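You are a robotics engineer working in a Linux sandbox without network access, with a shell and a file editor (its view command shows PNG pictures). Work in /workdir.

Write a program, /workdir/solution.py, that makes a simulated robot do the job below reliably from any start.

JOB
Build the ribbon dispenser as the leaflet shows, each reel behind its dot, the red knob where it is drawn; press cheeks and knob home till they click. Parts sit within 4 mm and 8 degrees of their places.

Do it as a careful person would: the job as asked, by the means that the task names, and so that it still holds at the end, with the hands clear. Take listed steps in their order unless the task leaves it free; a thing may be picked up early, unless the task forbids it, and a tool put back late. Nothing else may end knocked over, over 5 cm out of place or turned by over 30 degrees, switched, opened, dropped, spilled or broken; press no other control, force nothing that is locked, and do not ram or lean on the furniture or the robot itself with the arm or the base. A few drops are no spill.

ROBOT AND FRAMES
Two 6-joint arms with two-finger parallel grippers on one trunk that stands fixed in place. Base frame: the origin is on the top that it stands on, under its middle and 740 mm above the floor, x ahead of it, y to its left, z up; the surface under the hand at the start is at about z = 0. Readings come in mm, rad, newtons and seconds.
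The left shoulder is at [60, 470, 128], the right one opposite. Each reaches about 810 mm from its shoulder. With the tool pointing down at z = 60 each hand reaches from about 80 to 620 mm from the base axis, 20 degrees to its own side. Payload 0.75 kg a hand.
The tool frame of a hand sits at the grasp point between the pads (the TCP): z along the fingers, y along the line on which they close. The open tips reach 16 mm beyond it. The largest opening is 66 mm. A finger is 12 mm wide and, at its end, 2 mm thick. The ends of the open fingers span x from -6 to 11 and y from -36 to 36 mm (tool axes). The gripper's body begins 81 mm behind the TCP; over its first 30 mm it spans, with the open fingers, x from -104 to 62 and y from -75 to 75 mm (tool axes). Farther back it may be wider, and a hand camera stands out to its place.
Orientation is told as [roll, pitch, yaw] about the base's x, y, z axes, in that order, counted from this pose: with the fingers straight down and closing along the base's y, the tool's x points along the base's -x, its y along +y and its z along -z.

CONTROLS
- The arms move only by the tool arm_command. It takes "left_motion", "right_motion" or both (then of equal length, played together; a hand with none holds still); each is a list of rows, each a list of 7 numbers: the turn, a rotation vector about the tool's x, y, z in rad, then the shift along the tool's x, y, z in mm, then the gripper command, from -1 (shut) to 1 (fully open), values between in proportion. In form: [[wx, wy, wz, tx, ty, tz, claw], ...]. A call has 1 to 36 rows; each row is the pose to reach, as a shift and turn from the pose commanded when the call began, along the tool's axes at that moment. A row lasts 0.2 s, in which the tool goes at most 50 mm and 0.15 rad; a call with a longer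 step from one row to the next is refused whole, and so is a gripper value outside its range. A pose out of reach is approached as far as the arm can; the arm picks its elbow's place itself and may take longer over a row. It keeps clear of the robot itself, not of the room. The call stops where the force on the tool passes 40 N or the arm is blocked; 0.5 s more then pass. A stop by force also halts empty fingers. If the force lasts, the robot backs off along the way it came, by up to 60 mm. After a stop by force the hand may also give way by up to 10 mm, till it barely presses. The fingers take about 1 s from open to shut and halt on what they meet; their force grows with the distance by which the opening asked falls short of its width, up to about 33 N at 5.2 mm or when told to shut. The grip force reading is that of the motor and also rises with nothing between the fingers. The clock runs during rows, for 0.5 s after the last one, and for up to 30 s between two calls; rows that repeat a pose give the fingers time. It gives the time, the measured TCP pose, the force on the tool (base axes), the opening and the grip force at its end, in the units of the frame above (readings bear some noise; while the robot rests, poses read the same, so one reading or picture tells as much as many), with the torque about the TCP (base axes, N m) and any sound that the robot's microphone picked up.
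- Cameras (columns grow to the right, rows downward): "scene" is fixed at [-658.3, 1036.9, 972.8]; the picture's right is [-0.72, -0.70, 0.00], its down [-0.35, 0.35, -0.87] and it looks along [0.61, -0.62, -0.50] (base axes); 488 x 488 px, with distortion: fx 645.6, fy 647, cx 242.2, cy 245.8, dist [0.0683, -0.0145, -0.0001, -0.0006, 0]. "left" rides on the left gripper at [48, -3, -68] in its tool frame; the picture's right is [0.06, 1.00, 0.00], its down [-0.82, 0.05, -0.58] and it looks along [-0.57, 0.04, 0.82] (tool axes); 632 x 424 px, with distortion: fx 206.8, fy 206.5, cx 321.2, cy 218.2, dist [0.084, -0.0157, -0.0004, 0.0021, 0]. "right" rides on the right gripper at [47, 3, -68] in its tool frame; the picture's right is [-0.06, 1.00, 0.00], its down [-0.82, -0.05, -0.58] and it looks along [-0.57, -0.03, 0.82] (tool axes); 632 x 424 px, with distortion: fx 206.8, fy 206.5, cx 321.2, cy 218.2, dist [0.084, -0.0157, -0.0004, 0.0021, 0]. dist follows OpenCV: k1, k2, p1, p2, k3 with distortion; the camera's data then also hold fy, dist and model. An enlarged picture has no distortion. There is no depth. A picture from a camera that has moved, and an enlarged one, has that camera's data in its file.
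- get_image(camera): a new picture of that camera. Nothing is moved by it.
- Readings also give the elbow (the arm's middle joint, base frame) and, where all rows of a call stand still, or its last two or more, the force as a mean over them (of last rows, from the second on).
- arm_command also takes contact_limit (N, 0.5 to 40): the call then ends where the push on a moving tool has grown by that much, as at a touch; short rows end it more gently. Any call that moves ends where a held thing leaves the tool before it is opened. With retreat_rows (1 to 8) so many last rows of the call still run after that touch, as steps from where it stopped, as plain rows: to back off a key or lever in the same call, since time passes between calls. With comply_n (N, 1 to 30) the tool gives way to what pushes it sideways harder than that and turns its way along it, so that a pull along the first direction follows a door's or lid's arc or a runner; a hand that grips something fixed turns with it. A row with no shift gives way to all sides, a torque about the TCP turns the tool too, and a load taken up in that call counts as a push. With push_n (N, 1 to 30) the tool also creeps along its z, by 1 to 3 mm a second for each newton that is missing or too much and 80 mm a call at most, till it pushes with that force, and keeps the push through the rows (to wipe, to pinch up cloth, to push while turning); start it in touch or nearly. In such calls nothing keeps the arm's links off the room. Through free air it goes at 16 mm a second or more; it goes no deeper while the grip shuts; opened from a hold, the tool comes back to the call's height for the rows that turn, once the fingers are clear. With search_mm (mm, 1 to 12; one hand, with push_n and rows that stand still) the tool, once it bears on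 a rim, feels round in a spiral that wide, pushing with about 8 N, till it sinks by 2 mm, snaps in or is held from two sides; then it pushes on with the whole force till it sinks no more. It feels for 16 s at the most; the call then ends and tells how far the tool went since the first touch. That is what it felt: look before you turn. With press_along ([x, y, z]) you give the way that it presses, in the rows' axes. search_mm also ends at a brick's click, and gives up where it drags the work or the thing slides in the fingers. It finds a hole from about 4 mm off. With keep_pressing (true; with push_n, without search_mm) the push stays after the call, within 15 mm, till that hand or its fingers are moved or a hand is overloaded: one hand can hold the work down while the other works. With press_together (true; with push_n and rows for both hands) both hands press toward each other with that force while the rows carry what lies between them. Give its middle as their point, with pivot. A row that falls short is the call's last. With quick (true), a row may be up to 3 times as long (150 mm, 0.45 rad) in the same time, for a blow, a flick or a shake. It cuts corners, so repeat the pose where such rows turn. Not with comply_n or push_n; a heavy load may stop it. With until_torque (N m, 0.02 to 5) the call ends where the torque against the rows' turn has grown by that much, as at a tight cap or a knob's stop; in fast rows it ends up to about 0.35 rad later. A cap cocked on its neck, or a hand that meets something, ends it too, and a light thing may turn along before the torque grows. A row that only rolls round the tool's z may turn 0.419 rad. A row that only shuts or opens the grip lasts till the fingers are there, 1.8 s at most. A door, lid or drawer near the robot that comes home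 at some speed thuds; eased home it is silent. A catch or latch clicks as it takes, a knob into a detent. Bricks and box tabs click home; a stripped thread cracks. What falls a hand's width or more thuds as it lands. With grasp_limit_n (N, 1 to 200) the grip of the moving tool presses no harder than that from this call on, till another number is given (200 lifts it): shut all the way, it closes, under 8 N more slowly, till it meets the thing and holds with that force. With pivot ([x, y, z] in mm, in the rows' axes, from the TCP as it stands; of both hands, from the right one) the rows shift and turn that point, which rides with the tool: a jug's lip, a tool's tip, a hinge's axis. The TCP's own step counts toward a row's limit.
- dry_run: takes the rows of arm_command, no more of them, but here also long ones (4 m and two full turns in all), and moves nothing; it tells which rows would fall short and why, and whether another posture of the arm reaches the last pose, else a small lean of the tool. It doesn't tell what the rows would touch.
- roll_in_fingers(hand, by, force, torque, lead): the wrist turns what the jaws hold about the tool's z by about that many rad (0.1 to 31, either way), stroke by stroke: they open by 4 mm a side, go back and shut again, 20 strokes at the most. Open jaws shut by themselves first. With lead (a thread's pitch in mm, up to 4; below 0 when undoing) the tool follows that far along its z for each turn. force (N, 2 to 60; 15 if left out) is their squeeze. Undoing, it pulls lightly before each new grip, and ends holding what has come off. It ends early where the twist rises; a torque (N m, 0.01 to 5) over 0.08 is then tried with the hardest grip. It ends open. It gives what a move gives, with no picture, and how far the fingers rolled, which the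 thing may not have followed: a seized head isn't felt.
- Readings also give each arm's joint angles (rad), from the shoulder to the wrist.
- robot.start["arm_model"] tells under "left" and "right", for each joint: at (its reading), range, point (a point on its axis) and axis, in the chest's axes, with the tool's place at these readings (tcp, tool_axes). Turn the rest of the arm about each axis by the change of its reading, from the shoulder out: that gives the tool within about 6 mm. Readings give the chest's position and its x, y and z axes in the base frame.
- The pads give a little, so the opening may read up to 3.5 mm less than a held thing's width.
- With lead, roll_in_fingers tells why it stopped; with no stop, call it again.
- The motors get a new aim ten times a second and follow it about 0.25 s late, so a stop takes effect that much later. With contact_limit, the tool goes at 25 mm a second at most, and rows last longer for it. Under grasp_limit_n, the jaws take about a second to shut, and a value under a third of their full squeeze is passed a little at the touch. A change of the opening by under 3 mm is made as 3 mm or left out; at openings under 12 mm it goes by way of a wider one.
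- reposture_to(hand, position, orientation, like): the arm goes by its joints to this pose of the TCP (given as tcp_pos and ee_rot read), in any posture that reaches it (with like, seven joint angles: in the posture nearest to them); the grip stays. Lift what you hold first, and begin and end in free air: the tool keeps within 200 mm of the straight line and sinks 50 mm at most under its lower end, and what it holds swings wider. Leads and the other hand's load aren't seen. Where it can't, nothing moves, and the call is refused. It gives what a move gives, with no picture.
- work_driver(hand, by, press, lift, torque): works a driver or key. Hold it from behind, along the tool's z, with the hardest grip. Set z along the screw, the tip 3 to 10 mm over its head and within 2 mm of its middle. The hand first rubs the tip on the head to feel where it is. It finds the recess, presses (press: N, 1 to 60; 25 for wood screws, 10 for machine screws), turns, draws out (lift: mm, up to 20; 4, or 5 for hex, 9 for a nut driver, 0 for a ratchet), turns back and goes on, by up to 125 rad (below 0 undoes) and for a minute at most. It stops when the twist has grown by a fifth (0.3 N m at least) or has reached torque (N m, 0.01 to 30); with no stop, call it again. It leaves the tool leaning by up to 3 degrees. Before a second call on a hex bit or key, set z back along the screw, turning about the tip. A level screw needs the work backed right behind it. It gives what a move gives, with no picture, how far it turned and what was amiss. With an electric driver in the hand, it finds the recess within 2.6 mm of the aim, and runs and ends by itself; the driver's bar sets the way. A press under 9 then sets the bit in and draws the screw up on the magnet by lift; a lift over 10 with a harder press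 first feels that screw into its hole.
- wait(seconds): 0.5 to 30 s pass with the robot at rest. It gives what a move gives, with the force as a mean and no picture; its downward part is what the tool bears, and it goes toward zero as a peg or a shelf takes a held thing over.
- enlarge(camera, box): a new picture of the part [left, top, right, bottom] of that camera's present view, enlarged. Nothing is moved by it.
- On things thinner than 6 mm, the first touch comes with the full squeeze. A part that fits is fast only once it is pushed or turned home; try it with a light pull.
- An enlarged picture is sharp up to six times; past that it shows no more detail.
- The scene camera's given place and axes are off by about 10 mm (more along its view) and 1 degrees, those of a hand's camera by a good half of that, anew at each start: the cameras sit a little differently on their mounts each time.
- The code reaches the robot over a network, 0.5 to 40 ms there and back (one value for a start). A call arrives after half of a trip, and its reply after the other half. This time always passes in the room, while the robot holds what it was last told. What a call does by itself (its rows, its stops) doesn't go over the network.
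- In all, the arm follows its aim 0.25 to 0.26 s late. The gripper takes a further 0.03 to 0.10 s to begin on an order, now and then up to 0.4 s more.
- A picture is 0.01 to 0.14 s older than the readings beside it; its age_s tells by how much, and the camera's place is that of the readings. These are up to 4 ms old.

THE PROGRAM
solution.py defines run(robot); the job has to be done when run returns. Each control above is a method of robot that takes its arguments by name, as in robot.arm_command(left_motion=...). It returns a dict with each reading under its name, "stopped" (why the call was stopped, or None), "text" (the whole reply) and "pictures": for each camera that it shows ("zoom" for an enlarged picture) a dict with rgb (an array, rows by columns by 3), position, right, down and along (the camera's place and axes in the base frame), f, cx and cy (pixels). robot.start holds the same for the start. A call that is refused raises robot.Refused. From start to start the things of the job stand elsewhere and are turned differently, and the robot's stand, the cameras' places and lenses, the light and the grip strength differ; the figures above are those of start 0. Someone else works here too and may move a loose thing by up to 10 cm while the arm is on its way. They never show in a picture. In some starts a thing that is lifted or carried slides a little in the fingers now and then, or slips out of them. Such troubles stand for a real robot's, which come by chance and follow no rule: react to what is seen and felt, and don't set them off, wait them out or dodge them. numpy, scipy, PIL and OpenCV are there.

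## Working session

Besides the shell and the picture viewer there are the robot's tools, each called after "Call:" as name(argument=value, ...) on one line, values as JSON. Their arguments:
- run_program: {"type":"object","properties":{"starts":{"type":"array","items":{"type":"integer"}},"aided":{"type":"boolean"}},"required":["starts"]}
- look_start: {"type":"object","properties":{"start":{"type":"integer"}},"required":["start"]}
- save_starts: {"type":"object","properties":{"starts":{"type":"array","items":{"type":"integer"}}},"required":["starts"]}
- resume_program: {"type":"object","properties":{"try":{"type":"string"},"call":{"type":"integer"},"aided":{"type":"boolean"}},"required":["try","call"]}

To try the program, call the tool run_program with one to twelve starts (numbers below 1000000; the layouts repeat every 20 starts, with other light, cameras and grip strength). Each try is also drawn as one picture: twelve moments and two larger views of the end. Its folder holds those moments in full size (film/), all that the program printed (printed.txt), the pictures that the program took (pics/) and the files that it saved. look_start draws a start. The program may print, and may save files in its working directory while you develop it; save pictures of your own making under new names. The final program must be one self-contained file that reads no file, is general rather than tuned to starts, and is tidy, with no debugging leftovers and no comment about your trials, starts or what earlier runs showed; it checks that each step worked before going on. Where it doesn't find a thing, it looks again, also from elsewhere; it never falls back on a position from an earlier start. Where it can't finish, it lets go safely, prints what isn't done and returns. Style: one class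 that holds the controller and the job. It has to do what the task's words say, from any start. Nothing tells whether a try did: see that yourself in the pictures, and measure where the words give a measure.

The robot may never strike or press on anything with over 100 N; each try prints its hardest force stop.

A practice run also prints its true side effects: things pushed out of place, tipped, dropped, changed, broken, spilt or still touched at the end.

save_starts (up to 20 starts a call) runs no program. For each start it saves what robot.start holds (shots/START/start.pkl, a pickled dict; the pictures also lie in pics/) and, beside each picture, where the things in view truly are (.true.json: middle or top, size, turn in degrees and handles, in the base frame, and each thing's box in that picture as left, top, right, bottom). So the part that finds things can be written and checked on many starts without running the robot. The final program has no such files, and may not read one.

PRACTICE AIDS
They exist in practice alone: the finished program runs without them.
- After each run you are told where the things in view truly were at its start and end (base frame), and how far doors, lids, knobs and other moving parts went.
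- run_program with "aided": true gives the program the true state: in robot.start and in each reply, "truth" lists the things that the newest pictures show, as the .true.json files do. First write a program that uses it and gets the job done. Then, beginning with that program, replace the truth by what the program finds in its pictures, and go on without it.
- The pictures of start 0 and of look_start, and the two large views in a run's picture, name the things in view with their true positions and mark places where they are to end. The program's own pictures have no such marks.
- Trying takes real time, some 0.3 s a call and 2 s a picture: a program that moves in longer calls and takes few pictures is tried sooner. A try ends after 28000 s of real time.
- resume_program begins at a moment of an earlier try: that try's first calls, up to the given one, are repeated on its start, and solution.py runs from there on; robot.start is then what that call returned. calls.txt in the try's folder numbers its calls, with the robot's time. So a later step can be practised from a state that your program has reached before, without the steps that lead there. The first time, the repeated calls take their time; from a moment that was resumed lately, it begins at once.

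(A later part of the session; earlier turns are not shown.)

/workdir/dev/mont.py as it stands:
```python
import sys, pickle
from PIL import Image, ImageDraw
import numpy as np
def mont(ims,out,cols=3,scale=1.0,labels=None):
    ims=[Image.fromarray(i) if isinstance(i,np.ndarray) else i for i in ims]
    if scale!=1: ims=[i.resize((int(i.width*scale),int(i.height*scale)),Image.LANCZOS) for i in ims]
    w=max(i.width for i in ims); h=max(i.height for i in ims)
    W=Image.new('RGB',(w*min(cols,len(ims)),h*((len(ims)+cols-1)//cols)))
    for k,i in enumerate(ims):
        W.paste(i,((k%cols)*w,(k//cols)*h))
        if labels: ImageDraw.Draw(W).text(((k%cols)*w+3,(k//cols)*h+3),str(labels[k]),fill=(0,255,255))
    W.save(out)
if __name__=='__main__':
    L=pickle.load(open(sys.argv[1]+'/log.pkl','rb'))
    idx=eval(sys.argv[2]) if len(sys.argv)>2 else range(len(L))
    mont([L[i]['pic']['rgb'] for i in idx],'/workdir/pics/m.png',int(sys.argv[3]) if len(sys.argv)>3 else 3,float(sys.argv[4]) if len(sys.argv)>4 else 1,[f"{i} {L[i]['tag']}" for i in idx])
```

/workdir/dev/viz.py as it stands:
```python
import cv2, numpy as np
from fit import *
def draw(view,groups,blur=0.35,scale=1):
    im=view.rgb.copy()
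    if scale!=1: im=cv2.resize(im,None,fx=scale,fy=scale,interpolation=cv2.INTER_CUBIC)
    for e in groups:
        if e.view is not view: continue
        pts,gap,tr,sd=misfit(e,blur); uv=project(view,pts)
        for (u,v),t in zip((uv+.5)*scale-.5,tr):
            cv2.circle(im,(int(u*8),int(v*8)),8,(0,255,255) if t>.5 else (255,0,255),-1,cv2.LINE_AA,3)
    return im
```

```bash
cd /workdir/dev; cat job.py
```

```text
#<<
    # ------------------------------------------------------------ finding the parts

    def surroundings(self, but=None):
        """The base and all parts whose places are known."""
        return ([body(BASE, self.base)] + self.fitted(self.base)
                + [body(part.form, part.T) for part in self.parts if part.T is not None and part is not but])

    def spot(self, arm, parts):
        """Looks for parts from where the arm is."""
        wide = self.look(arm)
        for part in parts:
            known = self.surroundings()
            if part.form is ROD:
                self.spot_rod(arm, wide, known)
                continue
            for seed in seeds(wide, part, [thing for thing in known if thing.form is BASE or thing.form is CHEEK])[:5]:
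                if not hidden(seed[None], eye_of(wide), wide.fingers)[0]:
                    view = self.look(arm, seed, 50)
                    thing = locate(view, part, seed, view.fingers + known)
                    if thing.merit > 0.6:
                        part.T = thing.T
                        break

    def spot_rod(self, arm, wide, known):
        best = Record(merit=0.55, T=None)
        view = self.look(arm, at_height(wide, wide.centre + [(-130, -170), (130, 0)], 10), 0)
        for guess in locate_rod(view, self.rod, view.fingers + known, 0)[:3]:
            near = self.look(arm, apply(guess.T, [(0, 0, -10), (0, 0, 30)]), 25)
            search(near, [guess], guess, grid(None, None, None, (12, 1), (12, 1), None), near.fingers + known, 1.0)
            thing = refine([near, view], self.rod, guess.T, near.fingers + known, 1.5 * DEG, 4.0)
            log('rod', guess.merit, thing.merit, ps(thing.T))
            best = max(best, thing, key=lambda t: t.merit)
        self.rod.T = best.T

    def survey(self, parts, near):
        """Looks for parts from one lookout after another, the nearest to a place first."""
        lookouts = [(arm, np.array([x, arm.side * y, 10.0])) for arm in self.arms
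                    for x, y in ((430, 210 - 80 * (arm is self.left)), (300, 60), (400, 40), (280, 250), (400, 380),
                                 (170, 180), (250, 450))]
        for arm, target in sorted(lookouts, key=lambda lookout: np.linalg.norm(lookout[1][:2] - near[:2])):
            missing = [part for part in parts if part.T is None]
            if not missing:
                return
            for axes in (tool_axes(0, -15 * DEG), self.outward(arm, target, 0, 25), self.outward(arm, target)):
                T = self.viewpoint(arm, target, 320, axes)
                if self.strain(arm, T) < np.inf and not arm.held:
                    self.park(self.other(arm))
                    arm.opening = OPEN
                    self.travel(arm, T)
                    self.spot(arm, missing)
                    break

    def resight(self, arm, part):
        """Looks again at a loose part. Returns whether it is still where it was."""
        view = self.look(arm, apply(part.T, part.form.edges[::5, :3]), 14)
        others = view.fingers + self.surroundings(part)
        thing = body(part.form, part.T)
        search(view, [thing], thing, grid(None, None, None, (8, 1), (8, 1), None), others, 1.0)
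        thing = refine([view], part, thing.T, others, np.array([1.5, 1.5, 3]) * DEG, (4, 4, 3), (1.2, 0.7, 0.35))
        part.T = thing.T if thing.merit > 0.6 else None
        return part.T is not None

    # ------------------------------------------------------------ taking and holding

    def access(self, arm, part, T, hold, others):
        """The easiest way to have the hand at a hold of a part that is at T: its cost, and the
        part's pose as that hold counts it."""
        outline = np.vstack([finger_points(min(hold.width + 8, OPEN)), HAND_POINTS])
        bottom = apply(T, part.form.edges[:, :3])[:, 2].min()
        best = Record(cost=np.inf)
        for likeness in likenesses(part.form):
            tool = T @ likeness @ hold.T
            if tool[2, 2] > -0.4:
                continue
            points = apply(tool, outline)
            if points[:, 2].min() < bottom or (points[:, 0] - 0.33 * points[:, 2]).max() > LEAFLET_X:
                continue
            room = clearance(points, others)
            if room > 1:
                cost = (self.strain(arm, tool) + 2 * (1 + tool[2, 2]) + max(0.0, 4 - room) / 2
                        + 0.3 * max(0.0, tool[0, 0]))
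                if cost < best.cost:
                    best = Record(cost=cost, T=T @ likeness)
        return best

    def plan(self, part, goal, arms=None):
        """The best arm and hold to bring a part from where it is to a goal."""
        others, plans = self.surroundings(part), [Record(cost=np.inf)]
        for arm in arms or self.arms:
            for hold in grips(part.form):
                start = self.access(arm, part, part.T, hold, others)
                if start.cost < np.inf:
                    end = self.access(arm, part, goal, hold, others)
                    plans.append(Record(cost=start.cost + end.cost + hold.cost, arm=arm, hold=hold, start=start, end=end))
        return min(plans, key=lambda plan: plan.cost)

    def backed(self, T, distance):
        return T @ frame((0, 0, -distance))

    def take(self, part, plan):
        """Takes a part and lifts it clear."""
        arm, hold, part.T = plan.arm, plan.hold, plan.start.T
        self.park(self.other(arm))
        arm.opening = OPEN
        self.travel(arm, self.backed(part.T @ hold.T, 75))
        if not self.resight(arm, part):
            raise Setback('the %s is not where it was' % part.name)
        arm.opening = min(hold.width + 18, OPEN)
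        self.move(arm, self.backed(part.T @ hold.T, 40))
        self.settle(arm, self.backed(part.T @ hold.T, 40), 1.5, 3)
        if not self.resight(arm, part):
            raise Setback('the %s is not where it was' % part.name)
        self.move(arm, part.T @ hold.T, step=10)
        self.settle(arm, part.T @ hold.T, 1.0, 3)
        slide = twist_between(inv(hold.T), inv(self.hand(arm)) @ part.T) * [0, 1, 0, 1, 0, 1]
        self.open_to(arm, 0)
        arm.held, part.T = Record(part=part, hold=hold, T=nudged(inv(hold.T), slide)), None
        self.check_grip(arm)
        self.move(arm, shifted(self.hand(arm), 25 * EZ), step=10)
        self.check_held(arm)

    def check_grip(self, arm):
        if not -4.5 < arm.width - arm.held.hold.width < 2.5:
            raise Setback('the %s is not in the fingers' % arm.held.part.name)

    def check_held(self, arm):
        """Sees how the part sits in the fingers."""
        self.check_grip(arm)
        part = arm.held.part
        view = self.look(arm, apply(self.hand(arm) @ arm.held.T, part.form.edges[::5, :3]), 8)
        thing = refine([view], part, arm.held.T, view.fingers, np.array([1, 2, 1]) * DEG, (2, 1, 2),
                       (1.0, 0.5, 0.25), view.hand)
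        log('held', part.name, thing.merit, tw(arm.held.T, thing.T), np.sqrt(np.diag(thing.cov)) * [57, 57, 57, 1, 1, 1])
        if thing.merit > 0.6:
            arm.held.T = thing.T

    def let_go(self, arm, room=8.0, away=60.0):
        self.open_to(arm, min(arm.held.hold.width + room, OPEN))
        arm.held = None
        self.move(arm, self.backed(self.hand(arm), away))

    def holding(self, arm, T):
        """The tool's pose with its part at T in the base's frame."""
        return self.base @ T @ inv(arm.held.T)

    def held_at(self, arm):
        """The held part's pose in the base's frame."""
        return inv(self.base) @ self.hand(arm) @ arm.held.T

    def bring(self, arm, T, within=1.0):
        """Brings the held part to a pose in the base's frame, by a fresh look at both."""
        self.move(arm, self.holding(arm, T), step=12)
        if not self.sight_base(arm):
            raise Setback('the base is not where it was')
        self.check_held(arm)
        self.settle(arm, self.holding(arm, T), within)

    def fetch(self, part, near, offset):
        """Takes a part and carries it over its seat. Returns the arm and the seat as its hold counts it."""
        self.survey([part], near)
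        plan = self.plan(part, self.base @ part.seat)
        log('plan', part.name, plan.cost, plan.arm.name, plan.hold.width, ps(plan.start.T @ plan.hold.T), ps(plan.end.T @ plan.hold.T))
        seat = inv(self.base) @ plan.end.T
        self.take(part, plan)
        self.travel(plan.arm, self.holding(plan.arm, shifted(seat, offset)))
        if not self.sight_base(plan.arm):
            raise Setback('the base is not where it was')
        return plan.arm, seat

    # ------------------------------------------------------------ cheeks and reels

    def fit_cheek(self, part):
        arm, seat = self.fetch(part, np.array([430, 130]), 50 * EZ)
        for _ in range(6):
            if self.enter_slot(arm, seat):
                break
        else:
            raise Setback('the %s does not go into its slot' % part.name)
        self.let_go(arm, 30)
        part.done = True
        self.sight_base(arm)
        self.check_seat(arm, part)
        self.press_cheek(part)

    def enter_slot(self, arm, seat):
        """Dips one corner of the cheek into the slot, leads it to the slot's corner, and rights it."""
        def tilted(sides, inward, dip, tilts):
            corner = seat[:3, 3] + np.r_[sides * (5, 25), 0]
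            place = corner + np.r_[sides * (0.4 - np.array(inward)), DECK - SLOT_FLOOR - dip]
            axes = turn(EY * sides[0] * tilts[0] * DEG) @ turn(EX * -sides[1] * tilts[1] * DEG)
            return frame(place, axes) @ frame(-corner) @ seat

        above = ((3, 4), -4, (12, 6))
        sides = min((np.array([x, y]) for x in (-1, 1) for y in (-1, 1)),
                    key=lambda s: self.strain(arm, self.holding(arm, tilted(s, *above))) + 1 + self.holding(arm, tilted(s, *above))[2, 2])
        self.bring(arm, tilted(sides, *above))
        self.base_touched()
        way = [((3, 4), 2, (12, 6)), ((-2, -2), 3, (12, 6)), ((-1.5, -2), 4, (3, 6)), ((-1, -1), 6, (0, 0)), ((0.4, 0.4), 8, (0, 0))]
        for stage in way:
            self.move(arm, self.holding(arm, tilted(sides, *stage)), step=8)
            log('stage', stage, tw(tilted(sides, *stage), self.held_at(arm)), arm.force)
        self.sight_base(arm)
        self.check_held(arm)
        log('entered', sides, tw(seat, self.held_at(arm)), arm.force)
        if self.held_at(arm)[2, 3] < DECK - 3.5:
            return True
        self.move(arm, shifted(self.hand(arm), 14 * EZ))
        return False

    def press_cheek(self, part):
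        ways = [(arm, self.base @ part.seat @ frame((0, 0, 61 + 16), tool_axes(yaw)) @ frame((-PAD_X, 0, 0)))
                for arm in self.arms for yaw in (0, np.pi)]
        arm, home = min(ways, key=lambda way: self.strain(*way) + abs(posture_for(way[0].true, way[1])[0][5]) / 10)
        home = inv(self.base) @ home
        self.park(self.other(arm))
        self.travel(arm, self.base @ shifted(home, 50 * EZ))
        self.sight_base(arm)
        arm.opening = 12
        self.move(arm, self.base @ shifted(home, 10 * EZ))
        self.settle(arm, self.base @ shifted(home, 10 * EZ))
        clicks = self.clicks
        self.base_touched()
        self.move(arm, self.base @ shifted(home, 3 * EZ), step=3)
        for force in range(5, 70, 5):
            self.lean((arm, self.base @ shifted(home, 3 * EZ), -force * EZ))
            log('thumb', force, tw(self.base @ home, self.hand(arm)), arm.force)
            if self.clicks > clicks or arm.force[2] > 34:
                break
        self.move(arm, self.base @ shifted(home, 15 * EZ))
        arm.opening = OPEN
        self.move(arm, self.base @ shifted(home, 50 * EZ))
        self.sight_base(arm)
        self.check_seat(arm, part)

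    def check_seat(self, arm, part):
        view = self.look(arm, apply(self.base @ part.seat, part.form.edges[::5, :3]), 14)
        part.done = False
        thing = refine([view], part, part.seat, view.fingers + self.surroundings(), parent=body(None, self.base))
        part.done = True
        log('seat', part.name, thing.merit, tw(part.seat, thing.T))

    def fit_reel(self, part):
        arm, seat = self.fetch(part, np.array([420, -210]), 50 * EZ)
        self.bring(arm, shifted(seat, 12 * EZ))
        self.base_touched()
        self.move(arm, self.holding(arm, seat), step=4)
        log('after', tw(seat, self.held_at(arm)), arm.force)
        self.let_go(arm)
        part.done = True
        self.sight_base(arm)
        self.check_seat(arm, part)

    # ------------------------------------------------------------ rod and knob

    def fit_rod(self, part):
        arm, seat = self.fetch(part, np.array([430, 130]), -(ROD_LENGTH + 25) * EX + 15 * EZ)
        self.bring(arm, shifted(seat, -(ROD_LENGTH + 6) * EX))
        self.bring(arm, shifted(seat, -(ROD_LENGTH + 5) * EX), 0.8)
        self.base_touched()
        for out in (ROD_LENGTH - 20, 160, 110, 70, 32, 10, 0):
            self.move(arm, self.holding(arm, shifted(seat, -out * EX)), step=8)
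            log('rod', out, tw(shifted(seat, -out * EX), self.held_at(arm)), arm.force)
            self.sight_base(arm)
            self.check_held(arm)
        self.let_go(arm, 20)
        part.done = True
        self.sight_base(arm)
        self.check_seat(arm, part)
```

```bash
cd /workdir/dev; cat devtail.py e5.py e7.py show.sh sheet.py dv.py
```

```text
#<<
import pickle as _pk, time as _time, os as _os, sys as _sys, copy as _copy, traceback as _tb
np.set_printoptions(precision=2,suppress=True,linewidth=220)
_OUT=open('out.txt','w'); _N=[0,0]; _TRUTH=[None]; _J=[None]
def log(*a): print(f'[{_N[0]}]',*a,file=_OUT,flush=True)
def tw(A,B): return twist_between(A,B)*[57.3,57.3,57.3,1,1,1]
def ps(T): return f'({T[0,3]:.1f},{T[1,3]:.1f},{T[2,3]:.1f}) z{np.round(T[:3,2],3)} yaw {heading(T[:3,0])/DEG:.1f}'
class _Rob:
    def __init__(s,r): s.r=r; s.start=r.start; s.Refused=r.Refused
    def __getattr__(s,n):
        f=getattr(s.r,n)
        def g(**k):
            _N[0]+=1; rep=f(**k)
            if rep.get('truth'): _TRUTH[0]=rep['truth']
            ex=[l for l in rep['text'].split('\n') if l.strip() and 'joints allow' not in l and not l.startswith(('time_s','left_','right_','chest','stops so far'))]
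            if n not in('enlarge','get_image') and (ex or rep['stopped']): log('   >>',n,{a:b for a,b in k.items() if 'motion' not in a},rep['stopped'],' | '.join(ex)[:500])
            return rep
        return g
_fit=fit
def _draw(view,groups,blur):
    im=view.rgb.copy()
    for e in groups:
        if e.view is not view: continue
        pts,gap,tr,sd=misfit(e,blur); uv=project(view,pts)
        for (u,v),t in zip(uv,tr): cv2.circle(im,(int(u*8),int(v*8)),8,(0,255,255) if t>.5 else (255,0,255),-1,cv2.LINE_AA,3)
    return im
def _name(f):
    for n in('BASE','CHEEK','REEL','KNOB','ROD','FINGER_OUTLINE','BOARD'):
        if globals().get(n) is f: return n
    return '?'
def fit(views,things,others=(),blurs=(3.0,1.5,0.7,0.35)):
    g=_fit(views,things,others,blurs); _N[1]+=1
    s=' '.join(f'{_name(t.form)} {t.match:.2f}/{t.seen}' for t in things); who=_sys._getframe(1).f_code.co_name
    if len(blurs)>1 or blurs[0]<1:
        im=np.hstack([_draw(v,g,blurs[-1]) for v in views]); cv2.putText(im,f'{_N[0]} {who} {s}',(4,14),0,.45,(0,255,255),1)
        cv2.imwrite(f'f{_N[0]:04d}_{_N[1]:04d}.jpg',im[...,::-1]); log('   fit',_N[1],who,s)
    return g
_look=Dispenser.look
def _lk(self,arm,*a,**k):
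    v=_look(self,arm,*a,**k)
    _pk.dump(dict(rgb=v.rgb,f=v.f,centre=v.centre,dist=v.dist,hand=v.hand.T,lens=arm.lens,width=arm.width,arm=arm.name,q=v.q,truth=_TRUTH[0],base=self.base,who=_sys._getframe(1).f_code.co_name),open(f'v{_N[0]:04d}.pkl','wb'))
    return v
Dispenser.look=_lk
def _trace(name,show=None):
    f=getattr(Dispenser,name)
    def g(self,*a,**k):
        lab=' '.join(getattr(x,'name','') for x in a if isinstance(x,Record))
        if show is None: log('>',name,lab)
        try: r=f(self,*a,**k)
        except Setback as e: log('  !!',name,lab,e); raise
        if show: log('<',name,lab,show(self,r,*a))
        return r
    setattr(Dispenser,name,g)
def truth(name): return [t for t in (_TRUTH[0] or []) if name in t['name']]
_trace('sight_base',lambda s,r,arm,*a:f'{r} '+(ps(s.base)+f' rest {len(s.rests)} misfit {s.sightings[-1].misfit:.1f} off {arm.errors[:6]/DEG}' if r else ''))
_trace('locate_lens',lambda s,r,arm:f'{r} {tw(arm.mount,arm.lens)}')
_trace('settle',lambda s,r,arm,T,*a:f'{r:.2f} {tw(T,s.hand(arm))}')
_trace('open_to',lambda s,r,arm,*a:f'{a} -> {arm.width} grip {s.reply[arm.name+"_grip_force"]}')
for _n in('shift_base','carry_base','find_base','learn_arm'): _trace(_n)

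_play=Dispenser.play; _PL=open('play.pkl','wb')
def _pl(self,*courses,**k):
    pre=[(a.q.copy(),a.bias.copy(),a.opening) for a,_ in courses]
    r=_play(self,*courses,**k)
    for (a,c),p in zip(courses,pre):
        _pk.dump(dict(n=_N[0],arm=a.name,q0=p[0],bias=p[1],course=np.array(c),q=a.q.copy(),goal=getattr(a,'goal',None),force=a.force,moment=np.array(self.reply[a.name+'_moment']),Jn=forward(a.chain,a.q)[1],stopped=self.reply['stopped'],k=k,hand=self.hand(a),J=forward(a.true,a.q)[1],held=bool(a.held),who=_sys._getframe(2).f_code.co_name),_PL); _PL.flush()
    return r
Dispenser.play=_pl
#<<
for _n in('take','fetch','survey','spot','fit_cheek','fit_reel','let_go','bring'): _trace(_n)
_trace('resight',lambda s,r,arm,p:f'{r} '+(ps(p.T) if r else ''))
def run(robot):
    j=Dispenser(_Rob(robot))
    try:
        j.get_ready()
        j.shift_base(flat(240,-20,0,-90*DEG))
        for arm in j.arms: j.learn_arm(arm)
        j.survey(j.cheeks+[j.knob],np.array([430,130]))
        j.cheeks[0].T,j.cheeks[1].T=sorted([c.T for c in j.cheeks],key=lambda T:-T[1,3])
        for p in j.parts:
            if p.T is not None: log(p.name,ps(p.T))
        for c in j.cheeks: j.fit_cheek(c)
        j.survey(j.reels,np.array([420,-210]))
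        for c in j.reels: j.fit_reel(c)
        j.fit_rod(j.rod)
        for a in j.arms: j.park(a)
    except Exception: log(_tb.format_exc()); print('FAILED')
#<<
def trial(j,arm,seat,kind):
    def tilted(sides, inward, dip, tilts):
        corner = seat[:3, 3] + np.r_[sides * (5, 25), 0]
        place = corner + np.r_[sides * (0.4 - np.array(inward)), DECK - SLOT_FLOOR - dip]
        axes = turn(EY * sides[0] * tilts[0] * DEG) @ turn(EX * -sides[1] * tilts[1] * DEG)
        return frame(place, axes) @ frame(-corner) @ seat
    above={'A':((2.5,4),-3,(10,8)),'B':((2.5,3),-2,(8,6)),'C':((0.8,1.5),-2,(3,4)),'D':((.4,.4),-2,(0,0)),'E':((.4,3),-2,(0,6))}[kind]
    sides = min((np.array([x, y]) for x in (-1, 1) for y in (-1, 1)),
                key=lambda s: j.strain(arm, j.holding(arm, tilted(s, *above))) + 1 + j.holding(arm, tilted(s, *above))[2, 2])
    H=lambda *a: j.holding(arm,tilted(sides,*a))
    j.bring(arm,tilted(sides,*above)); j.base_touched(); h0=arm.held.T.copy(); b0=j.base.copy(); F=[]
    def st(*a): F.append((np.round(tw(tilted(sides,*a),j.held_at(arm))[3:]*np.r_[sides,1],1).tolist(),round(arm.force[2])))
    if kind=='A':
        for stages in([((2.5,4),4,(10,8)),((-3.5,4),5.5,(10,8))],[((-2,4),7,(0,8))],[((0,-2.5),8,(0,5)),((0.4,-2),9,(0,0)),((.4,.4),9,(0,0))]):
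            j.move(arm,*[H(*s) for s in stages],step=6); st(*stages[-1])
    elif kind=='B':
        stages=[((2.5,3),1,(8,6)),((-4,3),1,(8,6)),((-2,0),1,(0,6)),((0,-4),1,(0,4)),((0.4,-2),1,(0,0)),((.4,.4),1,(0,0))]
        j.move(arm,*[H(*s) for s in stages],step=9,push_n=5,press_along=j.along(arm,-EZ)); st(*stages[-1])
    else:
        j.move(arm,H(above[0],1,above[2]),step=3); st(above[0],1,above[2])
        j.play(j.still(arm,3),push_n=10,press_along=j.along(arm,-EZ),search_mm=3); st(above[0],1,above[2])
        if j.reply['stopped'] and kind!='D':
            stages=[((0.4,-3),7,(0,3)),((0.4,-2),9,(0,0)),((.4,.4),9,(0,0))]
            j.move(arm,*[H(*s) for s in stages],step=6); st(*stages[-1])
    j.sight_base(arm); j.check_held(arm)
    e=tw(seat,j.held_at(arm))
    log('TRIAL',kind,arm.name,arm.held.hold.width,'OK ' if e[5]<9 else 'BAD',np.round(e,1),'grip',np.round(tw(h0,arm.held.T),1)[[1,3,5]],'base',np.round(tw(b0,j.base),1)[2:5],F)
    T=shifted(arm.aim,25*EZ); q0=j.still(arm,1)[1][0]
    j.play((arm,j.path(arm,q0,joints_for(arm.chain,T,q0,False)[0],6)))
    j.reset_aim(arm)
def run(robot):
    j=Dispenser(_Rob(robot))
    try:
        j.get_ready()
        j.shift_base(flat(240,-20,0,-90*DEG))
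        for arm in j.arms: j.learn_arm(arm)
        j.survey(j.cheeks+[j.knob],np.array([430,130]))
        j.cheeks[0].T,j.cheeks[1].T=sorted([c.T for c in j.cheeks],key=lambda T:-T[1,3])
        for c in j.cheeks:
          try:
            arm,seat=j.fetch(c,np.array([430,130]),50*EZ)
            for k in 'ABCDE'*3: trial(j,arm,seat,k)
            j.enter_slot(arm,seat); j.let_go(arm,30); c.done=True; j.press_cheek(c)
          except Setback as e:
            log('SETBACK',e)
            for a in j.arms:
                a.held=None; j.open_to(a,OPEN); j.move(a,shifted(j.hand(a),60*EZ))
    except Exception: log(_tb.format_exc()); print('FAILED')
#!/bin/bash
# show.sh rundir [from-pattern]
awk "/${2:-> fit_cheek}/{f=1} f" /workdir/runs/$1/out.txt | grep -v '  fit ' | grep -v '^\[[0-9]*\] > ' | grep -v '< open_to' | sed 's/ rest .*//; s/stopped in row/SIR/g; s/\(held [a-z ]* 0\...\)[0-9]*\( \[[^]]*\]\).*/\1\2/; s/  */ /g' | cut -c1-${3:-200}
import sys,glob
from mont import mont
from PIL import Image
d='/workdir/runs/'+sys.argv[1]; ims=[]
for n in sys.argv[2].split(','):
    if n[0]=='v':
        import pickle; ims.append(Image.fromarray(pickle.load(open(f'{d}/v{int(n[1:]):04d}.pkl','rb'))['rgb']))
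    else: ims.append(Image.open(sorted(glob.glob(f'{d}/f{int(n):04d}_*.jpg'))[-1]).crop((0,0,632,424)))
mont(ims,'/workdir/pics/m.png',int(sys.argv[3]) if len(sys.argv)>3 else 3,float(sys.argv[4]) if len(sys.argv)>4 else 1)
import sys; sys.path.insert(0,'/workdir/dev')
import pickle,glob,json,time
from ctl import *
from mont import mont
from viz import draw
np.set_printoptions(precision=2,suppress=True,linewidth=220)
def load(p):
    d=pickle.load(open(p,'rb')); hand=body(None,d['hand'])
    v=make_view(dict(rgb=d['rgb'],f=d['f'][0],fy=d['f'][1],cx=d['centre'][0]+.5,cy=d['centre'][1]+.5,dist=d['dist']),body(None,d['lens'],parent=hand))
    v.hand=hand; v.fingers=fingers(FINGER,d['width'],hand); v.d=d; return v
```

```bash
cd /workdir; ls runs | tail -20; ls runs/015_start8 | head -20; tail -30 runs/015_start8/out.txt | cut -c1-250; ls shots | head -30
```

```text
006_start15
007_start0
007_start15
008_start3
009_start0
009_start15
009_start3
010_start17
010_start19
010_start4
010_start5
011_start0
011_start4
012_start0
012_start4
013_start0
014_start0
015_start13
015_start3
015_start8
calls.txt
f0004_0001.jpg
f0006_0002.jpg
f0009_0003.jpg
f0011_0004.jpg
f0013_0005.jpg
f0016_0006.jpg
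f0018_0007.jpg
f0020_0008.jpg
f0021_0009.jpg
f0024_0010.jpg
f0038_0011.jpg
f0038_0012.jpg
f0041_0013.jpg
f0056_0014.jpg
f0059_0015.jpg
f0061_0016.jpg
f0064_0017.jpg
f0066_0018.jpg
f0068_0019.jpg
[161]    fit 64 refine CHEEK 0.86/72
[161] held pink cheek 0.8157894736842105 [-0.21  0.64  0.03  0.84  0.3  -0.2 ] [0.35 1.55 0.51 0.62 0.24 0.51]
[167] < settle left 1.62 [-0.   -0.13  0.16  0.   -0.27  1.59]
[170]    >> arm_command {} None left hand out of reach, approached as far as the arm can: row 17 (row 17: the arm would meet the robot's body; short by 7.0 mm and 0.052 rad)
[171]    fit 65 fit_base BASE 0.91/258
[171] < sight_base left True (239.7,-19.1,-0.0) z[-0.  0.  1.] yaw -89.9 rest 9 misfit 0.1 off [-0.19 -0.39  0.43  0.52 -0.84 -2.87]
[172]    fit 66 refine CHEEK 0.75/61
[172] held pink cheek 0.7076923076923077 [-0.44  1.02  0.18  0.16 -0.11 -0.14] [0.53 1.67 0.71 0.64 0.41 0.86]
[172] TRIAL A left 10 BAD [-2.5 -0.3 -0.5  5.8  0.3 16.8] grip [ 1.   0.2 -0.1] base [0.1 0.2 0.4] [([-7.1, 0.5, 6.9], 4), ([-5.4, 1.1, 9.7], 4), ([-5.1, -0.2, 13.6], 14)]
[173]    >> arm_command {} None left hand out of reach, approached as far as the arm can: row 3 (row 3: the arm would meet the robot's body; short by 5.0 mm and 0.0 rad)
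[174] Traceback (most recent call last):
  File "solution.py", line 1586, in run
    for k in 'ABCDE'*3: trial(j,arm,seat,k)
                        ~~~~~^^^^^^^^^^^^^^
  File "solution.py", line 1574, in trial
    j.reset_aim(arm)
    ~~~~~~~~~~~^^^^^
  File "solution.py", line 981, in reset_aim
    self.note(self.robot.reposture_to(hand=arm.name, position=pose[0], orientation=pose[1], like=pose[2]))
              ~~~~~~~~~~~~~~~~~~~~~~~^^^^^^^^^^^^^^^^^^^^^^^^^^^^^^^^^^^^^^^^^^^^^^^^^^^^^^^^^^^^^^^^^^^^
  File "solution.py", line 1487, in g
    _N[0]+=1; rep=f(**k)
                  ~^^^^^
           ~~~~~~~~~~~~^^
Refused: it found no way there; nothing moved

0
1
10
11
12
13
14
15
16
17
18
19
2
3
4
5
6
7
8
9
```

View /workdir/start0/pics/000_scene.png

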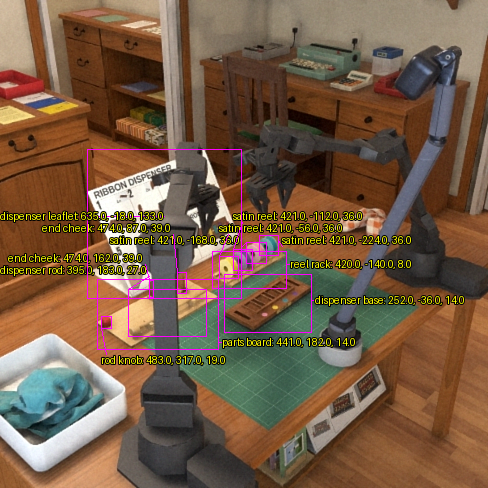

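```bash
cd /workdir/dev; cat t23.py; grep -n "plan\|meet the robot" ../runs/015_start*/out.txt | cut -c1-260; python3 - <<'E'
from dv import *
from t23 import plays
E
ls ../runs/015_start8 | grep -v '^[fv]0'; ls ../runs/012_start0/film 2>/dev/null
```

```text
from dv import *
def plays(p):
    f=open(p,'rb'); L=[]
    while True:
        try: L.append(pickle.load(f))
        except EOFError: return L
if __name__=='__main__':
  L=plays('/workdir/runs/013_start0/play.pkl')
  for d in L:
    if 25<=d['n']<=41 or 62<=d['n']<=78:
        w=np.r_[d['moment']*1000,d['force']]; tau=-d['Jn'].T@w/1000
        print(d['n'],(d['course'][-1]-d['q'])*1000,tau)
../runs/015_start13/out.txt:68:[62] plan pink cheek 0.09052499345874904 left 50 (460.4,119.4,41.2) z[-0.   -0.21 -0.98] yaw 89.8 (250.1,81.3,45.6) z[-0.   -0.21 -0.98] yaw 89.6
../runs/015_start13/out.txt:103:[109] plan purple cheek 0.3737384136298959 left 50 (461.9,43.3,40.2) z[-0.03 -0.41 -0.91] yaw 90.8 (248.1,-118.2,47.1) z[-0.01 -0.43 -0.9 ] yaw 89.9
../runs/015_start3/out.txt:68:[62] plan pink cheek 0.0848392269661636 left 50 (465.5,174.1,38.8) z[-0.03  0.2  -0.98] yaw -90.6 (242.9,81.3,45.6) z[-0.   -0.21 -0.98] yaw 89.9
../runs/015_start3/out.txt:211:[236] plan purple cheek 0.3888102809719093 left 50 (461.9,94.4,44.1) z[ 0.01 -0.42 -0.91] yaw 89.4 (242.7,-117.8,47.0) z[-0.01 -0.43 -0.9 ] yaw 89.1
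../runs/015_start8/out.txt:84:[77] plan pink cheek 2.2453187136156396 left 10 (483.3,64.4,50.1) z[ 0.3   0.   -0.95] yaw 178.7 (247.1,81.1,57.0) z[ 0.34 -0.   -0.94] yaw 179.6
../runs/015_start8/out.txt:152:[170]    >> arm_command {} None left hand out of reach, approached as far as the arm can: row 17 (row 17: the arm would meet the robot's body; short by 7.0 mm and 0.052 rad)
../runs/015_start8/out.txt:158:[173]    >> arm_command {} None left hand out of reach, approached as far as the arm can: row 3 (row 3: the arm would meet the robot's body; short by 5.0 mm and 0.0 rad)
calls.txt
film
film.png
out.txt
pics
play.pkl
printed.txt
solution.py
00_0s.png
01_32s.png
02_54s.png
03_77s.png
04_103s.png
05_139s.png
06_167s.png
07_219s.png
08_272s.png
09_339s.png
10_397s.png
11_477s.png
```

```bash
cd /workdir/dev; grep -h TRIAL ../runs/015_start*/out.txt | cut -c1-230; grep -h "search_mm" ../runs/015_start3/out.txt | head -8 | cut -c1-500
```

```text
[87] TRIAL A left 50 BAD [-0.5  3.4 -0.1  1.  -1.9 12.6] grip [ 3.9  2.  -1.2] base [-0.  -0.1  0.2] [([-4.7, 1.5, 0.1], 1), ([-2.1, 1.8, -0.1], 4), ([2.4, -0.5, 8.2], 11)]
[101] TRIAL B left 50 OK  [-0.4  2.7 -0.9  7.2 -1.4  6.3] grip [ 3.6 -0.4 -0.7] base [0. 0. 0.] [([6.9, 0.2, -6.4], 9)]
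[140] TRIAL A left 50 OK  [-0.1 -0.5 -0.1  0.8  0.4  3.2] grip [-0.2  0.1 -0.1] base [-0.  -0.1 -0.4] [([-4.3, -0.5, 3.0], 0), ([-2.5, 1.3, 2.4], 1), ([-0.6, 1.0, -0.6], 0)]
[152] TRIAL B left 50 BAD [ 0.4 -1.2  0.   2.9  1.  13.1] grip [-0.2 -0.  -0. ] base [-0.2  0.2 -0. ] [([-2.7, -1.7, 1.6], 2)]
[168] TRIAL C left 50 BAD [ 1.3  3.5  0.7  1.7  4.3 23.4] grip [ 5.4  1.9 -2. ] base [-0.   0.1 -0.2] [([-1.2, -0.0, 5.5], 0), ([-2.8, 0.8, -12.4], 5), ([-4.6, 5.5, 19.1], -1)]
[181] TRIAL D left 50 OK  [-0.7  0.9 -1.   0.3  0.1  2. ] grip [ 2.1  0.6 -1.3] base [ 0.2 -0.3 -0.2] [([-0.2, 0.1, 2.5], 0), ([-1.2, -1.1, -10.3], 4)]
[195] TRIAL E left 50 BAD [-0.9  1.  -0.1  4.5 -3.  21.6] grip [ 2.8  1.  -1.7] base [-0.2  0.4  0.2] [([-0.8, 0.4, 1.0], 0), ([-2.3, 0.4, -11.5], 2), ([-5.5, 1.9, 17.1], -1)]
[210] TRIAL A left 50 BAD [ 0.6 -0.5 -0.3  0.6 -0.3  9.2] grip [-0.4 -0.4  0.1] base [ 0.2 -0.6 -0. ] [([-4.0, -0.5, 3.1], 0), ([-2.0, 1.3, 3.5], 2), ([-0.2, -0.4, 5.1], 0)]
[221] TRIAL B left 50 BAD [ 0.2  4.   0.2 -0.1  0.3 11.7] grip [ 4.8  2.2 -1.6] base [ 0.2 -0.8  0.2] [([2.2, -0.8, -0.1], 1)]
[235] TRIAL C left 50 BAD [ 1.6  2.6  0.2  3.4  6.4 19. ] grip [ 4.   1.  -2.3] base [ 0.2 -0.   0.8] [([0.8, 0.2, 1.0], -1), ([2.9, 1.4, -9.6], 2), ([4.5, 7.3, 14.3], -1)]
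[246] TRIAL D left 50 OK  [ 1.2 -0.1 -1.3 -0.6  0.4  1. ] grip [ 1.7  2.4 -2.1] base [-0.1 -0.2  0. ] [([-0.3, -0.6, 2.3], 0), ([-2.2, -0.6, -10.6], -1)]
[262] TRIAL E left 50 BAD [ 1.2  0.8  0.3  5.6 -0.5 21.5] grip [ 2.8 -0.3 -1.8] base [-0.2  0.3 -0. ] [([0.2, -1.0, 0.7], 0), ([-2.1, -1.1, -5.0], 2), ([-6.3, 0.3, 16.2], 1)]
[279] TRIAL A left 50 OK  [ 0.7  1.8 -0.3  1.4  0.1  5.7] grip [ 2.   0.1 -0.4] base [ 0.1 -0.1 -0.2] [([-2.2, 1.5, 2.7], 0), ([-0.4, 3.3, 0.8], 2), ([1.6, 0.8, 1.8], 0)]
[288] TRIAL B left 50 BAD [-0.9  0.5  0.3  9.7 -1.9 11.5] grip [ 2.4 -1.7  2. ] base [ 0.1 -0.6  0. ] [([7.0, -1.2, 0.2], 9)]
[303] TRIAL C left 50 BAD [ 1.  -1.4  0.6  3.7  6.  17.5] grip [0. 0. 0.] base [-0.  -0.2 -0. ] [([-0.2, -0.8, -0.2], -1), ([9.2, 0.1, -9.4], 1), ([3.7, 6.6, 14.1], -1)]
[315] TRIAL D left 50 OK  [ 0.7 -1.9  1.4  7.7 -2.7  1.2] grip [0. 0. 0.] base [-0.1  0.2 -0. ] [([-0.0, 0.0, 0.8], 0), ([-7.3, 1.9, -11.0], 10)]
[330] TRIAL E left 50 BAD [ 0.5 -1.7  0.5  5.1  5.  18.7] grip [0. 0. 0.] base [ 0.  -0.1  0.2] [([-0.2, -0.3, 0.9], -1), ([-2.5, -2.1, -15.7], 3), ([-4.5, 5.8, 14.9], 0)]
[92] TRIAL A left 50 OK  [-1.2 -3.5 -0.5  3.8 -0.5  5.2] grip [-3.3 -3.   0.4] base [-0.  -0.2 -0. ] [([-4.3, 1.2, 1.7], 0), ([-2.1, 1.9, -0.0], 1), ([0.0, 0.1, 1.6], 0)]
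[106] TRIAL B left 50 OK  [-0.7  0.9 -0.6  4.2 -0.7  3.8] grip [ 1.5 -0.9 -0.8] base [-0.   0.2  0.2] [([2.6, -0.3, -8.7], 7)]
[118] TRIAL C left 50 BAD [1.  1.1 0.2 1.6 0.2 9.9] grip [ 1.7  0.9 -1.1] base [-0.2  0.5 -0.3] [([0.9, 0.8, -0.3], 0), ([1.6, 0.2, -12.1], 2), ([2.2, 0.6, 5.8], 4)]
[132] TRIAL D left 50 OK  [-0.1 -0.4 -0.2  1.3  0.3  1.9] grip [ 1.4  0.4 -1.1] base [ 0.  -0.3 -0.1] [([-1.2, -0.9, 1.5], 1), ([-1.2, 0.2, -10.3], 5)]
[143] TRIAL E left 50 BAD [-1.2  1.  -0.5  5.5  1.6 13.2] grip [ 2.1  1.1 -2.1] base [ 0. -0. -0.] [([0.4, -1.9, 1.5], 0), ([-1.5, 1.7, -13.5], 5), ([-6.7, -1.8, 8.3], 0)]
[159] TRIAL A left 50 OK  [-0.8 -2.6  0.2  4.2 -0.5  4.8] grip [-2.6 -3.1  0.7] base [-0.   0.2 -0. ] [([-3.7, 1.0, 2.6], 0), ([-1.8, 1.1, 0.7], 5), ([0.4, -0.1, 1.7], 0)]
[169] TRIAL B left 50 OK  [-0.2  1.6 -0.3  4.  -0.6  4.9] grip [ 2.1 -0.7 -0.9] base [ 0.   0.1 -0.4] [([3.1, -0.3, -7.4], 9)]
[180] TRIAL C left 50 OK  [ 0.6 -1.2 -0.7  2.4 -0.1  8.6] grip [-0.9 -1.1 -0.2] base [-0.4  0.7 -0.4] [([0.6, -0.7, -1.1], 0), ([0.8, -0.3, -11.7], 4), ([0.9, 0.6, 5.1], 3)]
[192] TRIAL D left 50 BAD [ 0.7 -1.6 -0.6  3.5  5.1 10.1] grip [0. 0. 0.] base [ 0.1 -0.2  0.1] [([-0.8, -1.7, 2.4], 1), ([-2.6, -4.0, -1.3], 7)]
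[204] TRIAL E left 50 OK  [-6.6 -1.  -1.7  4.2 -1.2  8.8] grip [0. 0. 0.] base [0. 0. 0.] [([0.1, 0.2, -0.6], 1), ([-3.3, 0.9, -5.1], 10)]
[216] TRIAL A left 50 OK  [ 0.2 -0.5  0.1  4.8  0.1  8.5] grip [0. 0. 0.] base [0. 0. 0.] [([-0.3, 3.8, 2.3], 0), ([2.7, 1.4, 2.6], 0), ([4.1, -0.4, 5.3], 3)]
[228] TRIAL B left 50 OK  [ 0.7 -1.2 -0.2  7.3  0.3  7.8] grip [0. 0. 0.] base [0. 0. 0.] [([6.6, -0.0, -3.5], 7)]
[264] TRIAL A left 50 OK  [-0.1 -1.4 -0.2 -0.   0.8  2.3] grip [-1.4 -0.4  0.4] base [0. 0. 0.] [([-2.5, 0.4, 2.5], -2), ([-0.1, 0.5, 2.7], 1), ([1.5, 0.3, -0.5], 0)]
[274] TRIAL B left 50 BAD [-1.   4.3 -0.   0.7 -1.4 12.7] grip [ 5.6  2.2 -2.2] base [-0.   0.  -0.1] [([-3.0, -1.4, 0.5], 6)]
[290] TRIAL C left 50 BAD [ 2.  -0.4 -0.5  2.8  3.6 17. ] grip [ 0.9  0.8 -2.2] base [-0.1  0.6  0.2] [([-0.3, 1.1, -1.0], 1), ([1.6, -0.2, -12.8], 4), ([4.2, 2.9, 12.3], 0)]
[305] TRIAL D left 50 OK  [ 0.7 -2.4 -1.4 10.7  3.   6.6] grip [0. 0. 0.] base [ 0.   0.2 -0. ] [([-0.5, -0.5, 1.7], -1), ([-9.7, -2.6, -4.7], 8)]
[321] TRIAL E left 50 BAD [ 0.9 -1.5  0.4  4.5  3.4 17.7] grip [0. 0. 0.] base [-0.2  0.4 -0.1] [([0.3, -0.3, 0.7], 0), ([-9.2, -0.3, -15.1], 1), ([-4.3, 2.9, 14.3], -1)]
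[332] TRIAL A left 50 OK  [ 0.   0.4 -0.3 -0.2 -1.6  4. ] grip [0. 0. 0.] base [0. 0. 0.] [([-1.8, -0.8, 2.5], -1), ([-0.4, 1.8, -3.6], -1), ([-1.1, 2.1, 0.6], -1)]
[341] TRIAL B left 50 OK  [ 0.7 -2.   0.2 12.4 -0.2 -4.4] grip [0. 0. 0.] base [0. 0. 0.] [([11.6, 0.7, -15.8], 4)]
[352] TRIAL C left 50 OK  [-2.6  0.9 -0.1  5.  -0.1 -3.3] grip [0. 0. 0.] base [0. 0. 0.] [([-1.0, 0.2, 0.2], -1), ([4.5, 0.5, -16.6], 7)]
[367] TRIAL D left 50 OK  [ 0.6 -2.6 -0.   4.4  0.5 -4.7] grip [0. 0. 0.] base [0. 0. 0.] [([-1.8, 0.7, 1.8], 0), ([-3.5, -0.1, -15.9], 9)]
[379] TRIAL E left 50 OK  [-5.3 -2.   0.2  5.8  0.2 -2.3] grip [0. 0. 0.] base [0. 0. 0.] [([0.5, -1.8, -0.1], -1), ([-4.6, 2.2, -16.1], 5)]
[395] TRIAL A left 50 OK  [ 0.3 -0.1 -0.2  1.5 -1.   6.1] grip [0. 0. 0.] base [ 0.2 -0.3 -0.7] [([-0.7, 0.1, 0.7], 0), ([0.9, -0.6, 0.3], -1), ([-0.4, 1.8, 2.4], 0)]
[409] TRIAL B left 50 OK  [ 0.5 -1.4  0.1  8.5  0.5 -4.6] grip [0. 0. 0.] base [0. 0. 0.] [([7.5, -0.2, -15.7], 4)]
[424] TRIAL C left 50 OK  [-3.1  0.6 -1.2  7.3  2.2 -3. ] grip [0. 0. 0.] base [ 0.1 -0.1  0.1] [([0.8, 0.5, 4.2], 0), ([7.0, 2.8, -16.4], 10)]
[436] TRIAL D left 50 OK  [ 0.4 -2.2  1.2  5.5  1.2 -4.9] grip [0. 0. 0.] base [0. 0. 0.] [([-1.0, -0.0, 1.7], 0), ([-4.7, -1.1, -16.0], 10)]
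[448] TRIAL E left 50 OK  [-4.7 -2.4  0.7  3.1 -2.3 -2.9] grip [0. 0. 0.] base [0. 0. 0.] [([1.9, -0.8, 0.3], 0), ([-2.4, -0.1, -16.9], 6)]
[105] TRIAL A left 10 OK  [-1.6  1.1  0.2 -0.2  1.7  5.5] grip [ 1.6  0.  -2.4] base [ 0.1  0.5 -0. ] [([-4.2, 1.0, 2.0], 0), ([-2.3, 0.3, 0.1], 0), ([-0.4, 2.5, -0.0], 2)]
[119] TRIAL B left 10 OK  [ 0.4 -0.2  0.6 -0.2  6.9  2. ] grip [ 0.1  1.1 -0.8] base [-0.1  0.   0. ] [([-0.2, 8.4, -10.0], 5)]
[129] TRIAL C left 10 BAD [-4.4 -4.5 -1.5  2.7 -1.5 16.6] grip [ 1.7  1.2 -2.2] base [ 0.2 -0.1 -0.1] [([-2.1, 0.6, 3.5], 4), ([-2.2, 0.8, 2.0], 8)]
[141] TRIAL D left 10 OK  [-0.3  0.5 -0.1 -0.6  6.   4.9] grip [ 1.1  0.5 -1.5] base [-0.  -0.  -0.1] [([0.8, -0.6, 2.6], 0), ([0.2, -6.7, -7.2], 2)]
[156] TRIAL E left 10 OK  [-6.4 -1.5 -1.4 -0.2  0.3  6.3] grip [ 0.9 -0.3 -1. ] base [0.1 0.  0. ] [([0.6, 1.0, 1.5], 1), ([0.4, 2.4, -8.7], 11)]
[172] TRIAL A left 10 BAD [-2.5 -0.3 -0.5  5.8  0.3 16.8] grip [ 1.   0.2 -0.1] base [0.1 0.2 0.4] [([-7.1, 0.5, 6.9], 4), ([-5.4, 1.1, 9.7], 4), ([-5.1, -0.2, 13.6], 14)]
[115]    >> arm_command {'push_n': 10, 'press_along': [0.12742009111799318, 0.06425188137324077, 0.9897655359323648], 'search_mm': 3} stopped in row 3 (left hand): it sank and bears again, or is held from two sides; the commanded pose is now the measured one the left tool went since the first touch: [-0.8, 0.5, -11.7] | stopped in row 3 (left hand): it sank and bears again, or is held from two sides; the commanded pose is now the measured one
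[130]    >> arm_command {'push_n': 10, 'press_along': [0.2345954392357894, 0.009715652471678198, 0.9720445390962373], 'search_mm': 3} stopped in row 3 (left hand): it sank and bears again, or is held from two sides; the commanded pose is now the measured one the left tool went since the first touch: [-0.9, 1.7, -11.6] | stopped in row 3 (left hand): it sank and bears again, or is held from two sides; the commanded pose is now the measured one
[140]    >> arm_command {'push_n': 10, 'press_along': [0.21209752407818525, -0.10330054482049912, 0.9717734497915096], 'search_mm': 3} stopped in row 3 (left hand): it sank and bears again, or is held from two sides; the commanded pose is now the measured one the left tool went since the first touch: [-4.8, 2.3, -14.4] | stopped in row 3 (left hand): it sank and bears again, or is held from two sides; the commanded pose is now the measured one
[177]    >> arm_command {'push_n': 10, 'press_along': [0.20976946265752563, 0.05253831300268336, 0.9763383113466383], 'search_mm': 3} stopped in row 3 (left hand): it sank and bears again, or is held from two sides; the commanded pose is now the measured one the left tool went since the first touch: [-0.7, 0.1, -7.9] | stopped in row 3 (left hand): it sank and bears again, or is held from two sides; the commanded pose is now the measured one
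[190]    >> arm_command {'push_n': 10, 'press_along': [0.2891626320195941, -0.0058846107358099635, 0.9572618991686596], 'search_mm': 3} None the left tool went since the first touch: [1.4, 0.6, -2.7]
[202]    >> arm_command {'push_n': 10, 'press_along': [0.2755282380169936, 0.10333559613454982, 0.9557227341790965], 'search_mm': 3} None the left tool went since the first touch: [-0.9, -0.4, -3.1]
[287]    >> arm_command {'push_n': 10, 'press_along': [0.4692367959777262, 0.04156222312884507, 0.8820937653725628], 'search_mm': 3} stopped in row 3 (left hand): it sank and bears again, or is held from two sides; the commanded pose is now the measured one the left tool went since the first touch: [-1.1, 1.2, -6.7] | stopped in row 3 (left hand): it sank and bears again, or is held from two sides; the commanded pose is now the measured one
[303]    >> arm_command {'push_n': 10, 'press_along': [0.5308830497330763, -0.003927330580062545, 0.8474359937957693], 'search_mm': 3} None the left tool went since the first touch: [-0.5, -2.1, -6.5]
```

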